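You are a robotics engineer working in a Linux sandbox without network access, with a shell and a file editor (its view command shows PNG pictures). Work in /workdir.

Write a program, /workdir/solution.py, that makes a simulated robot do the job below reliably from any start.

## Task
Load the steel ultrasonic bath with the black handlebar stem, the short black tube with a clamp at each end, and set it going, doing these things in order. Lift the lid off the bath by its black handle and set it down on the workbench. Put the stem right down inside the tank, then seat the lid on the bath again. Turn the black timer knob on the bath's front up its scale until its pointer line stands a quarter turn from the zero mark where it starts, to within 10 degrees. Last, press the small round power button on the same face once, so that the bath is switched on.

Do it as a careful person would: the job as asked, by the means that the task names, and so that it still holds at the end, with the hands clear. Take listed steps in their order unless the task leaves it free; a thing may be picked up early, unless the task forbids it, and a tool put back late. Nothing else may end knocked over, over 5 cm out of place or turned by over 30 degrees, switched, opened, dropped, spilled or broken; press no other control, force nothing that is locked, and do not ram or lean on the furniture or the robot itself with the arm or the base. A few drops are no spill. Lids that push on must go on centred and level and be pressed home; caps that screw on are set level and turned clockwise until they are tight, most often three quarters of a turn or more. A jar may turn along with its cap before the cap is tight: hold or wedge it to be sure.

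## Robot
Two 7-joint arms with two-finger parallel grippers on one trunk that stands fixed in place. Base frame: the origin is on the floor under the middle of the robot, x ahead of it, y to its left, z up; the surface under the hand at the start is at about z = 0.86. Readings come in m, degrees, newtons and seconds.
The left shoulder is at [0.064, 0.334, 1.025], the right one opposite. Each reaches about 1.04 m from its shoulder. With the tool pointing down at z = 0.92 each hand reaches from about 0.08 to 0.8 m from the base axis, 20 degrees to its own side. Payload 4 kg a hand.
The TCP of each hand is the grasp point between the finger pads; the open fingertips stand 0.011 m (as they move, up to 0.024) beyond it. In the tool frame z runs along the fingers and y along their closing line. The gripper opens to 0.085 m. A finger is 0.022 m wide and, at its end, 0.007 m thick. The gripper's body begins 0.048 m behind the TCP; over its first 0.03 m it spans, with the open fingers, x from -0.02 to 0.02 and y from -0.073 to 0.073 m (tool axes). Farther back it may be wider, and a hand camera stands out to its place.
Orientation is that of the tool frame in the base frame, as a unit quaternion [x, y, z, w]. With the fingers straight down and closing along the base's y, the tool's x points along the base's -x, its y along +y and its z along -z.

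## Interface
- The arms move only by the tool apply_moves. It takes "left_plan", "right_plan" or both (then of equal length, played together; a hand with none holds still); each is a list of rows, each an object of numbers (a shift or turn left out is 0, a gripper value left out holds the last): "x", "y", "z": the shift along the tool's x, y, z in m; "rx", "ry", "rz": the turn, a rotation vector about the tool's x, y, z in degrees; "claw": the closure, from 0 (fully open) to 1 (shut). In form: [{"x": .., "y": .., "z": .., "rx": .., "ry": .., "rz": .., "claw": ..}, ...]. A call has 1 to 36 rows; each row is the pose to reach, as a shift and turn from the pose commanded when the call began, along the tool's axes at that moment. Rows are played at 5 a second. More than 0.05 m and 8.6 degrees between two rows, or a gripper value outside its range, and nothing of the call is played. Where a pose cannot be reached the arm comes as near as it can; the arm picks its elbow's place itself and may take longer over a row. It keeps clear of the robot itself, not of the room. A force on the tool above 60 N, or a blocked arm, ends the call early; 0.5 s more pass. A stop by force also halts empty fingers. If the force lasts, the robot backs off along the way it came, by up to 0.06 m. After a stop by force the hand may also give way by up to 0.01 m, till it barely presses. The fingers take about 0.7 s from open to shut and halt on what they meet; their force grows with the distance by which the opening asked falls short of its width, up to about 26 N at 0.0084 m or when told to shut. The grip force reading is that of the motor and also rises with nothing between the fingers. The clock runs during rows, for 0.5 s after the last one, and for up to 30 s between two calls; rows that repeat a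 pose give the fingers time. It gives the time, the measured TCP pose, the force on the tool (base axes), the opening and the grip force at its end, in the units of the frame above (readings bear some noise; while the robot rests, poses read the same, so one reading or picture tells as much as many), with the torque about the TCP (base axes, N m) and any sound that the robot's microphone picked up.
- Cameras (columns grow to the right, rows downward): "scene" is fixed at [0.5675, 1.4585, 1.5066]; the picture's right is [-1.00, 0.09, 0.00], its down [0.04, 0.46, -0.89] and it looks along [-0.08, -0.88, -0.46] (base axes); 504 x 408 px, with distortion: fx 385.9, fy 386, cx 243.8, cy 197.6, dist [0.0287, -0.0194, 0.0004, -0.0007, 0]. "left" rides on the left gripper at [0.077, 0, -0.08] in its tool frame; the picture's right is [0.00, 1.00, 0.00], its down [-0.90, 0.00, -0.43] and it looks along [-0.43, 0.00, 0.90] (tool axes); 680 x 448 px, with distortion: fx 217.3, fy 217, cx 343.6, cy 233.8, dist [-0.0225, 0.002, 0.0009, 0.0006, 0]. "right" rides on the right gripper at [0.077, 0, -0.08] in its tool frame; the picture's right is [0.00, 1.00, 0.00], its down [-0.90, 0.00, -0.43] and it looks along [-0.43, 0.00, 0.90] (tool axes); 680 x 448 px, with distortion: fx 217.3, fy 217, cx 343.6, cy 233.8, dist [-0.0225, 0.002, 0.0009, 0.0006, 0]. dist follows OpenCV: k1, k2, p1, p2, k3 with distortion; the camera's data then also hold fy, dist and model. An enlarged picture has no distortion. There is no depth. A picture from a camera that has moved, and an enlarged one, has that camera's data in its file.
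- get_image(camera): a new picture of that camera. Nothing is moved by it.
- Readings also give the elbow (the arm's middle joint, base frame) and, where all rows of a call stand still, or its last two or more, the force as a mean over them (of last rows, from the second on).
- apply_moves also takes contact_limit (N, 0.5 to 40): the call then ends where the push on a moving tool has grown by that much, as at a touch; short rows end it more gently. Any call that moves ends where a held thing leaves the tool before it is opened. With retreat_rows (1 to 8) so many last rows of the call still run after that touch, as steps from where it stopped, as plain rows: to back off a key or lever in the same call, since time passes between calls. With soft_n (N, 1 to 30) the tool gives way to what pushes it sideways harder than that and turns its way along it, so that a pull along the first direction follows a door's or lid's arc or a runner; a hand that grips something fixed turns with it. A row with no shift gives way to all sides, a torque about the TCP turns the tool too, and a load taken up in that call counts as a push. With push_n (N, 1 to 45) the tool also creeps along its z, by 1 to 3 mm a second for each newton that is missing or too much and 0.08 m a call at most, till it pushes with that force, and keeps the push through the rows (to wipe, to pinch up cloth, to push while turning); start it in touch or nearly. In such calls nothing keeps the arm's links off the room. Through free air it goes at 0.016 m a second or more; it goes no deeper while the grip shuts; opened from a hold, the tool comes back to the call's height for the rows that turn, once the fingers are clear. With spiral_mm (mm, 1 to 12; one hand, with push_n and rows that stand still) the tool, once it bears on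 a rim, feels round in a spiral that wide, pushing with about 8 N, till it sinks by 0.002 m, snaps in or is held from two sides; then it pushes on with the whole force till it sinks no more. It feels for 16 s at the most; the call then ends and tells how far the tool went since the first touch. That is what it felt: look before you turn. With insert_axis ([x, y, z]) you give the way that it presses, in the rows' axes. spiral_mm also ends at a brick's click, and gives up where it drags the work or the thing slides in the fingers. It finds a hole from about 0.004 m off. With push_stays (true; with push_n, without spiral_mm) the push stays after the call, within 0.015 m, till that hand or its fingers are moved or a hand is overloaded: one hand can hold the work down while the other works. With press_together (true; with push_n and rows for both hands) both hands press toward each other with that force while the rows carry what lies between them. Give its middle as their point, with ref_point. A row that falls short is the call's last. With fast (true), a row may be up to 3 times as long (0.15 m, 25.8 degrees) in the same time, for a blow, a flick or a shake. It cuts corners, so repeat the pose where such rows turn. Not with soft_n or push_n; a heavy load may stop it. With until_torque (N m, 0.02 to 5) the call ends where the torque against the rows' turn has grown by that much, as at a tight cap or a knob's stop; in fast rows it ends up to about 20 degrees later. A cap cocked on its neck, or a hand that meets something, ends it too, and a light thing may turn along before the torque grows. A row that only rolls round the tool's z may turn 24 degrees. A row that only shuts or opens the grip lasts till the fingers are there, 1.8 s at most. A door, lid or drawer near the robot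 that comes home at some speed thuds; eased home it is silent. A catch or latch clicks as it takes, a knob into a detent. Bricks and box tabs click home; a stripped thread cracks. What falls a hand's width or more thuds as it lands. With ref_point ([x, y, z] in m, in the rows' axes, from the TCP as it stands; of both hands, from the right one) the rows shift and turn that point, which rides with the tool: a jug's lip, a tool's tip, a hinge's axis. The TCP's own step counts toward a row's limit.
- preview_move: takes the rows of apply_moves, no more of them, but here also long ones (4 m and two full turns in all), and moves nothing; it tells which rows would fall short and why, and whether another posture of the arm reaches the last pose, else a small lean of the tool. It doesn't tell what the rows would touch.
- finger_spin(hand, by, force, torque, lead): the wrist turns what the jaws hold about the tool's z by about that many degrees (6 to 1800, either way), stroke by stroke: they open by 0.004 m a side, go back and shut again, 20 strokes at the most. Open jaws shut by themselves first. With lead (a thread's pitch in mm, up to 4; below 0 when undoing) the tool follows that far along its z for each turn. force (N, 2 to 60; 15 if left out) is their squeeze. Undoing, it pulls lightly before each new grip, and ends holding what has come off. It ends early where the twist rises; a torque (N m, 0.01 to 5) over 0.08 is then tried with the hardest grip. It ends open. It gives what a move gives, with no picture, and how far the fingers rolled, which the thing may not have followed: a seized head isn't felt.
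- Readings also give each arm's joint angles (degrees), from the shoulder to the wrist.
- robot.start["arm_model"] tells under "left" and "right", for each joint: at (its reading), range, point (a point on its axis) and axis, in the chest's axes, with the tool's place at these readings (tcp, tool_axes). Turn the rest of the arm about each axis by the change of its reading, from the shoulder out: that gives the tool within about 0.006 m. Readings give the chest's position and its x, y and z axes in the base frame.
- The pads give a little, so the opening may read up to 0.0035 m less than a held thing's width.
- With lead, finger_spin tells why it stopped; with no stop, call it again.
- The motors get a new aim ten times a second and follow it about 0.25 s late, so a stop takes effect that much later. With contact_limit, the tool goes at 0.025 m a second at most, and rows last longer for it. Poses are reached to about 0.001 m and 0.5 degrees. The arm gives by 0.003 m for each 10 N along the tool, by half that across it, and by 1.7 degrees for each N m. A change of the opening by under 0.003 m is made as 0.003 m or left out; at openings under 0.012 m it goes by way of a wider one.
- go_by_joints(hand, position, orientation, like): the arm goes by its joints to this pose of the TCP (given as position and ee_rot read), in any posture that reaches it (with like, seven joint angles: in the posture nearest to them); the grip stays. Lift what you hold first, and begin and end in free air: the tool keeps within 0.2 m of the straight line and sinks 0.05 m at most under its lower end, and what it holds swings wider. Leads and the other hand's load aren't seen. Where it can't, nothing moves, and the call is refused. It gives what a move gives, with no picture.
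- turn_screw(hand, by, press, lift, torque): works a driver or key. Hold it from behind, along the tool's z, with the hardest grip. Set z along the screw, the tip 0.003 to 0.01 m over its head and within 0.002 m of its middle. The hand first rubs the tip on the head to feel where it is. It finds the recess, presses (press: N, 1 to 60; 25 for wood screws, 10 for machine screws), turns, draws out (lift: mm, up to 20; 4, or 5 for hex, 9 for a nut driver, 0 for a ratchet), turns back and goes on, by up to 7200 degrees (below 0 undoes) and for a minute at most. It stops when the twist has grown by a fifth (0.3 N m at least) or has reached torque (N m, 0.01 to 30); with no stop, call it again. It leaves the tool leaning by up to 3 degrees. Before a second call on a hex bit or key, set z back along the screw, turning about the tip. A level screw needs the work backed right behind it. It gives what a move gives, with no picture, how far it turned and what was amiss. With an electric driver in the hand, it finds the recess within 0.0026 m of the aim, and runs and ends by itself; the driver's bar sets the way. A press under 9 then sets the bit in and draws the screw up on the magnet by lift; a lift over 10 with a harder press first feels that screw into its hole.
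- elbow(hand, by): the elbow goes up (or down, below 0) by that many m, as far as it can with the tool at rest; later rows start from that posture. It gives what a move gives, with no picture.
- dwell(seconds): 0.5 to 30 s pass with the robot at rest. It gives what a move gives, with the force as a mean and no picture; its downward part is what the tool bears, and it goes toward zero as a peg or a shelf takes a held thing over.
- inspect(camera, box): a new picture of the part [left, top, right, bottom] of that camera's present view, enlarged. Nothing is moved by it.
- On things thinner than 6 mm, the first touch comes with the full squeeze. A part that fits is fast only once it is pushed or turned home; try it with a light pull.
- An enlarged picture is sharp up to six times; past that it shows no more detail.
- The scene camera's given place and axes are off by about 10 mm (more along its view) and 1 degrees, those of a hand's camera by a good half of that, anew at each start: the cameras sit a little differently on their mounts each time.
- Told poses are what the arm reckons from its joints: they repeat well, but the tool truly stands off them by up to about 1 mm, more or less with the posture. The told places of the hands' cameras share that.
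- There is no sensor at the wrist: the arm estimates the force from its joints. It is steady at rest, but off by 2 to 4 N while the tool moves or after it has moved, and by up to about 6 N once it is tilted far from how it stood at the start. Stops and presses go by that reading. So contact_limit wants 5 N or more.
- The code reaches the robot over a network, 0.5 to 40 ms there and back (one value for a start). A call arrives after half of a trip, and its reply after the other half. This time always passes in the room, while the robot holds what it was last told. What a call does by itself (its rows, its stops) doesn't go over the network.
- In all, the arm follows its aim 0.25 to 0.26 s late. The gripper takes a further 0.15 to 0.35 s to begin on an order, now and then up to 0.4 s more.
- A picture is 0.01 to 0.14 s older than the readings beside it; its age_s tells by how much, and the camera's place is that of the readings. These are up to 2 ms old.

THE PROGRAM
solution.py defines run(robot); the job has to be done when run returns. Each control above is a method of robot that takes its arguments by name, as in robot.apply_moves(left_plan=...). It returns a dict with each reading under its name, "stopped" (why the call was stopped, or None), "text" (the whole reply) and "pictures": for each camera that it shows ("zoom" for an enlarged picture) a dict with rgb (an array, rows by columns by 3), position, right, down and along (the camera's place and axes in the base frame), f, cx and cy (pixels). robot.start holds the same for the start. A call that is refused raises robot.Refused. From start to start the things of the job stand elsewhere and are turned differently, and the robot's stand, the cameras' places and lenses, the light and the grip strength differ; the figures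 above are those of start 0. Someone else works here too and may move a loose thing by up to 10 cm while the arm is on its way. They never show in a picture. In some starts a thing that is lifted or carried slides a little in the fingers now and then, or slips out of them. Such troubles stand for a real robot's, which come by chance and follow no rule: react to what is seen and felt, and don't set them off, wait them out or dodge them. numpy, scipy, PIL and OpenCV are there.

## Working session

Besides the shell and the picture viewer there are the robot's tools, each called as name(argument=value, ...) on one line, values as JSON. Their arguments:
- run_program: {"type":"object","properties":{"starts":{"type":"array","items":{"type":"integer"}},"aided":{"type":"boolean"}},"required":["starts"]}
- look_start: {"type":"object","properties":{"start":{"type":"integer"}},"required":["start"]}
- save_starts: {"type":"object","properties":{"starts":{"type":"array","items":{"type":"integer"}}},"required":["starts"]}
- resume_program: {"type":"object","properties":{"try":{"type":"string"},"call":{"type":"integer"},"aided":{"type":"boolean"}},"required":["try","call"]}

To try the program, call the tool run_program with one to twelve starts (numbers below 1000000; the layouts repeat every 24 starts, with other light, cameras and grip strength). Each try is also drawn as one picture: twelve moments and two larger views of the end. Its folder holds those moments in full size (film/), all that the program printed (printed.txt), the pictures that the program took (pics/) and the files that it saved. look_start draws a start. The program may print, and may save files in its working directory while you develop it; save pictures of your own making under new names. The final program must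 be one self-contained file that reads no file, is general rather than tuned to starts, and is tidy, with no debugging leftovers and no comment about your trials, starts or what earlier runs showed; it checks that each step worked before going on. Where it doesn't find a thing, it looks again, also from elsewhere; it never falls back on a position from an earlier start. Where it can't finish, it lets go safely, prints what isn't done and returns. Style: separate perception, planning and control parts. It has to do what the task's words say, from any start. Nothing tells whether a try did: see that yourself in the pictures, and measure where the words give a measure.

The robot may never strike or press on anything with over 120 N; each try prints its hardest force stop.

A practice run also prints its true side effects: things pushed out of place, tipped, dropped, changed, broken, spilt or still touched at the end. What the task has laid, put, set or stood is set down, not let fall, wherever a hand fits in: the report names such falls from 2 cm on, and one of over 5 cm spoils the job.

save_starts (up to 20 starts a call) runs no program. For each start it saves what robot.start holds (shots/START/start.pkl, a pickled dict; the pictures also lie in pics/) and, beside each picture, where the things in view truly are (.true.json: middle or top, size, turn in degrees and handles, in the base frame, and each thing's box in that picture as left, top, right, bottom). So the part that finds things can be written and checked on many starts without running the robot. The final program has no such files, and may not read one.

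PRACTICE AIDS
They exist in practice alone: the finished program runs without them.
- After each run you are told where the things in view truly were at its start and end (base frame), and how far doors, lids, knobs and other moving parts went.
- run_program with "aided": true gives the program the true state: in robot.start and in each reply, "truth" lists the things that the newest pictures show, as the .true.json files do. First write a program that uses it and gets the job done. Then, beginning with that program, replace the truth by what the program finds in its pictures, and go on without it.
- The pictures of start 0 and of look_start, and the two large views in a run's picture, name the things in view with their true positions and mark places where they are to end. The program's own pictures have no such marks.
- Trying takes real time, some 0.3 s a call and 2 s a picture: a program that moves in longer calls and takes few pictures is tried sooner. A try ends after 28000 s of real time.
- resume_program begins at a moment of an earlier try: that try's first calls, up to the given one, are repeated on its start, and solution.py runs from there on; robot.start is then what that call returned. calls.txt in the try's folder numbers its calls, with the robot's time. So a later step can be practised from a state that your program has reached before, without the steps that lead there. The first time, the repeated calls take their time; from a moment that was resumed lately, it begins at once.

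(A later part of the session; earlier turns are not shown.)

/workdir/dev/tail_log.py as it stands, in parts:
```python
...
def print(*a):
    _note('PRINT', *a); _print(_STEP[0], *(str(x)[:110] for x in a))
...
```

View /workdir/view/final_b.png

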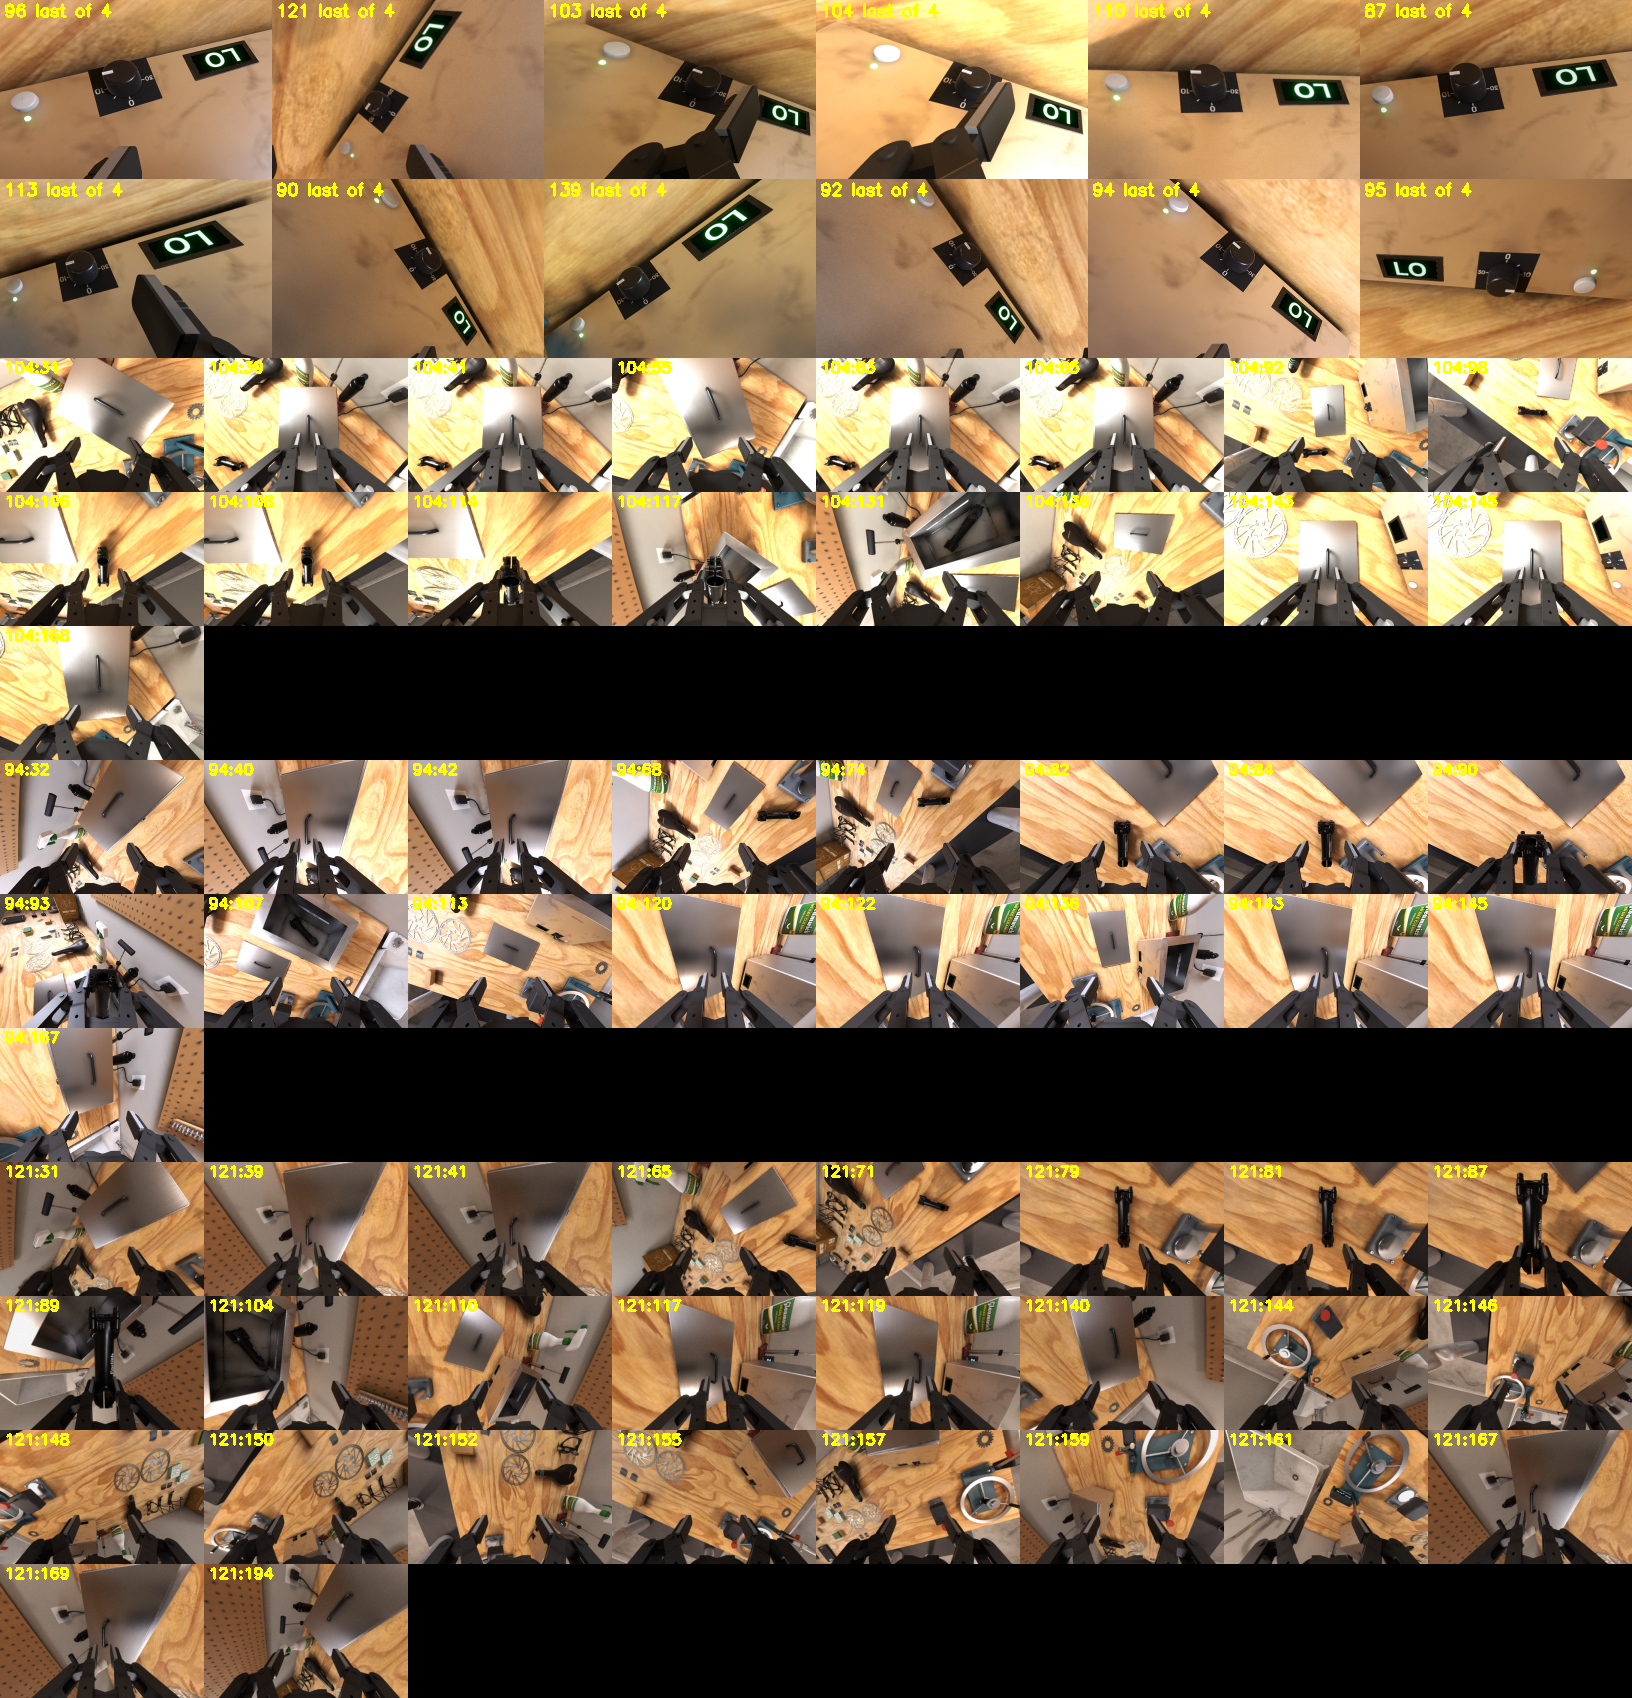

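```bash
cd /workdir && python - <<'EOF'
import glob, os, cv2, numpy as np
for d in sorted(glob.glob('runs/04[34]_start*')):
    ps=sorted(glob.glob(d+'/pics/*.png')); z=[p for p in ps if 'zoom' in p][0]
    print(d, 'pictures before the panel:', ps.index(z), open(d+'/printed.txt').read().count('Trouble'))
out=[]
for s in (74,84):
    ps=sorted(glob.glob(f'runs/043_start{s}/pics/*.png')); z=[p for p in ps if 'zoom' in p][0]
    row=[]
    for p in ps[14:ps.index(z)]:
        im=cv2.resize(cv2.imread(p),(204,134),interpolation=cv2.INTER_AREA)
        cv2.putText(im,f'{s}:{os.path.basename(p)[:3]}',(4,14),cv2.FONT_HERSHEY_SIMPLEX,0.5,(0,255,255),2); row.append(im)
    while len(row)%8: row.append(np.zeros_like(row[0]))
    out+= [np.hstack(row[i:i+8]) for i in range(0,len(row),8)]
cv2.imwrite('view/final_c.png',np.vstack(out))
EOF
```

```text
runs/043_start102 pictures before the panel: 34 2
runs/043_start107 pictures before the panel: 29 0
runs/043_start117 pictures before the panel: 32 1
runs/043_start74 pictures before the panel: 41 0
runs/043_start75 pictures before the panel: 29 0
runs/043_start76 pictures before the panel: 32 1
runs/043_start77 pictures before the panel: 29 0
runs/043_start81 pictures before the panel: 49 2
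runs/043_start82 pictures before the panel: 29 0
runs/043_start84 pictures before the panel: 44 1
runs/043_start85 pictures before the panel: 29 0
runs/043_start88 pictures before the panel: 29 0
runs/044_start103 pictures before the panel: 29 0
runs/044_start104 pictures before the panel: 32 1
runs/044_start110 pictures before the panel: 29 0
runs/044_start113 pictures before the panel: 29 0
runs/044_start121 pictures before the panel: 41 0
runs/044_start139 pictures before the panel: 29 0
runs/044_start87 pictures before the panel: 29 0
runs/044_start90 pictures before the panel: 29 0
runs/044_start92 pictures before the panel: 29 0
runs/044_start94 pictures before the panel: 32 1
runs/044_start95 pictures before the panel: 29 0
runs/044_start96 pictures before the panel: 32 1
```

View /workdir/view/final_c.png

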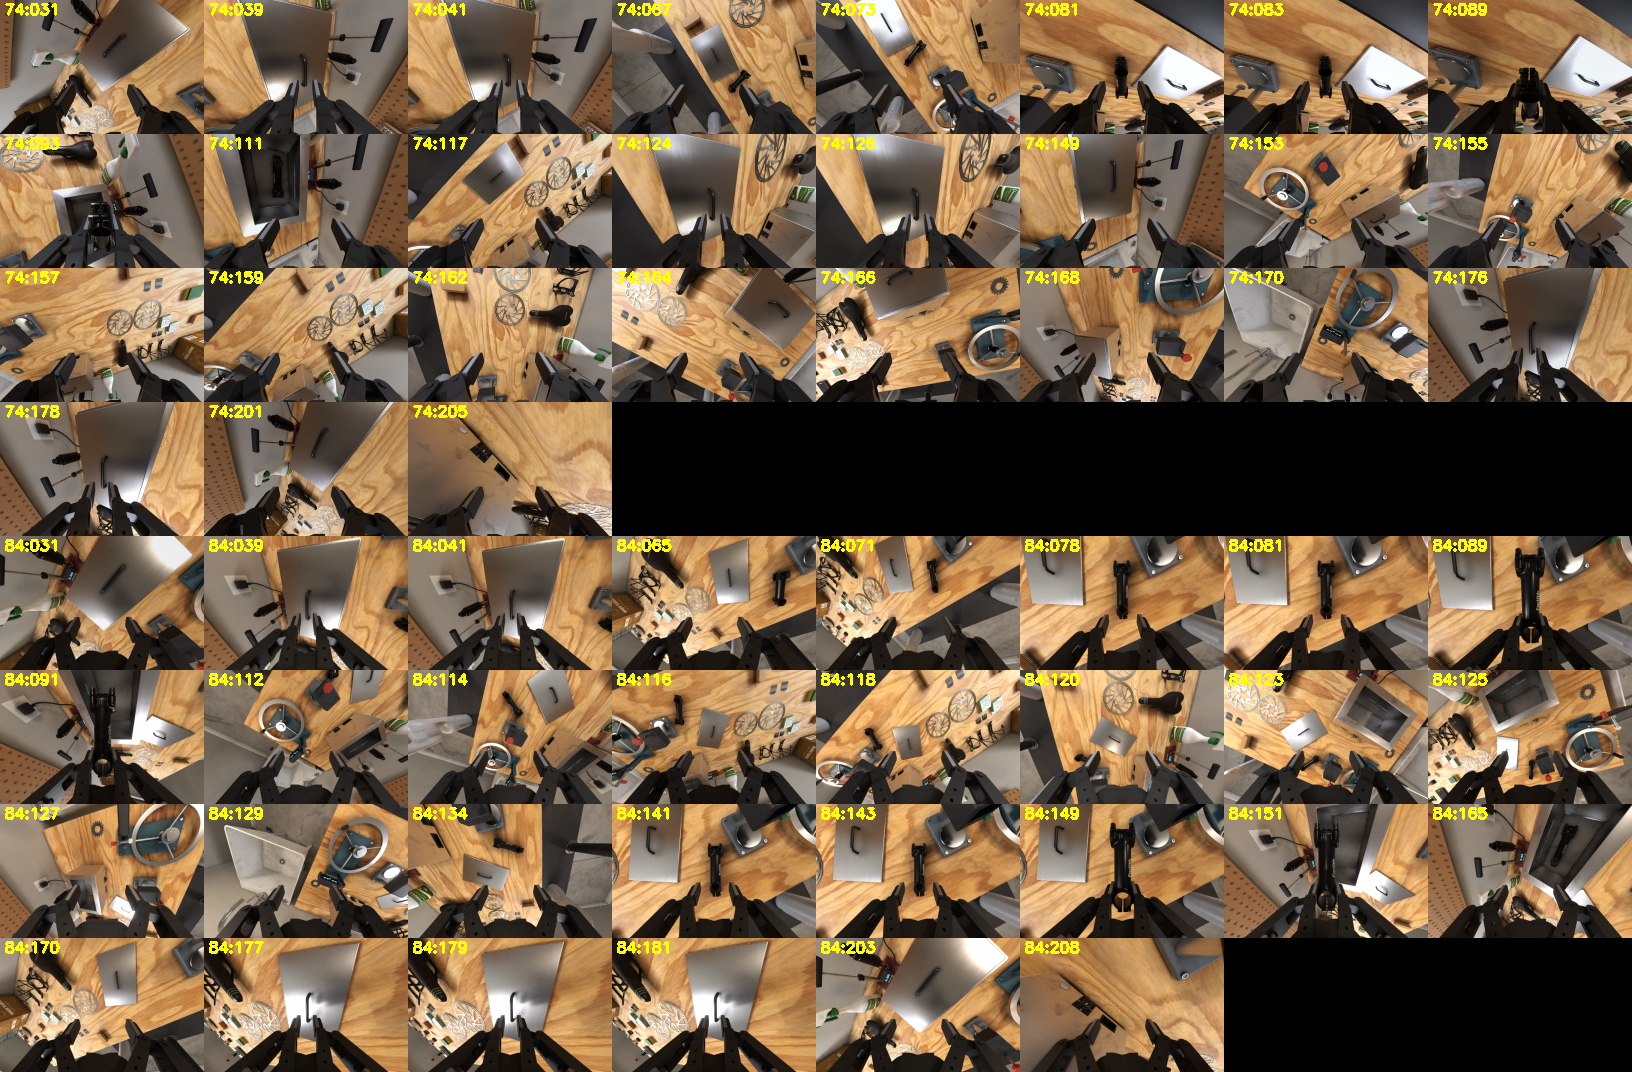

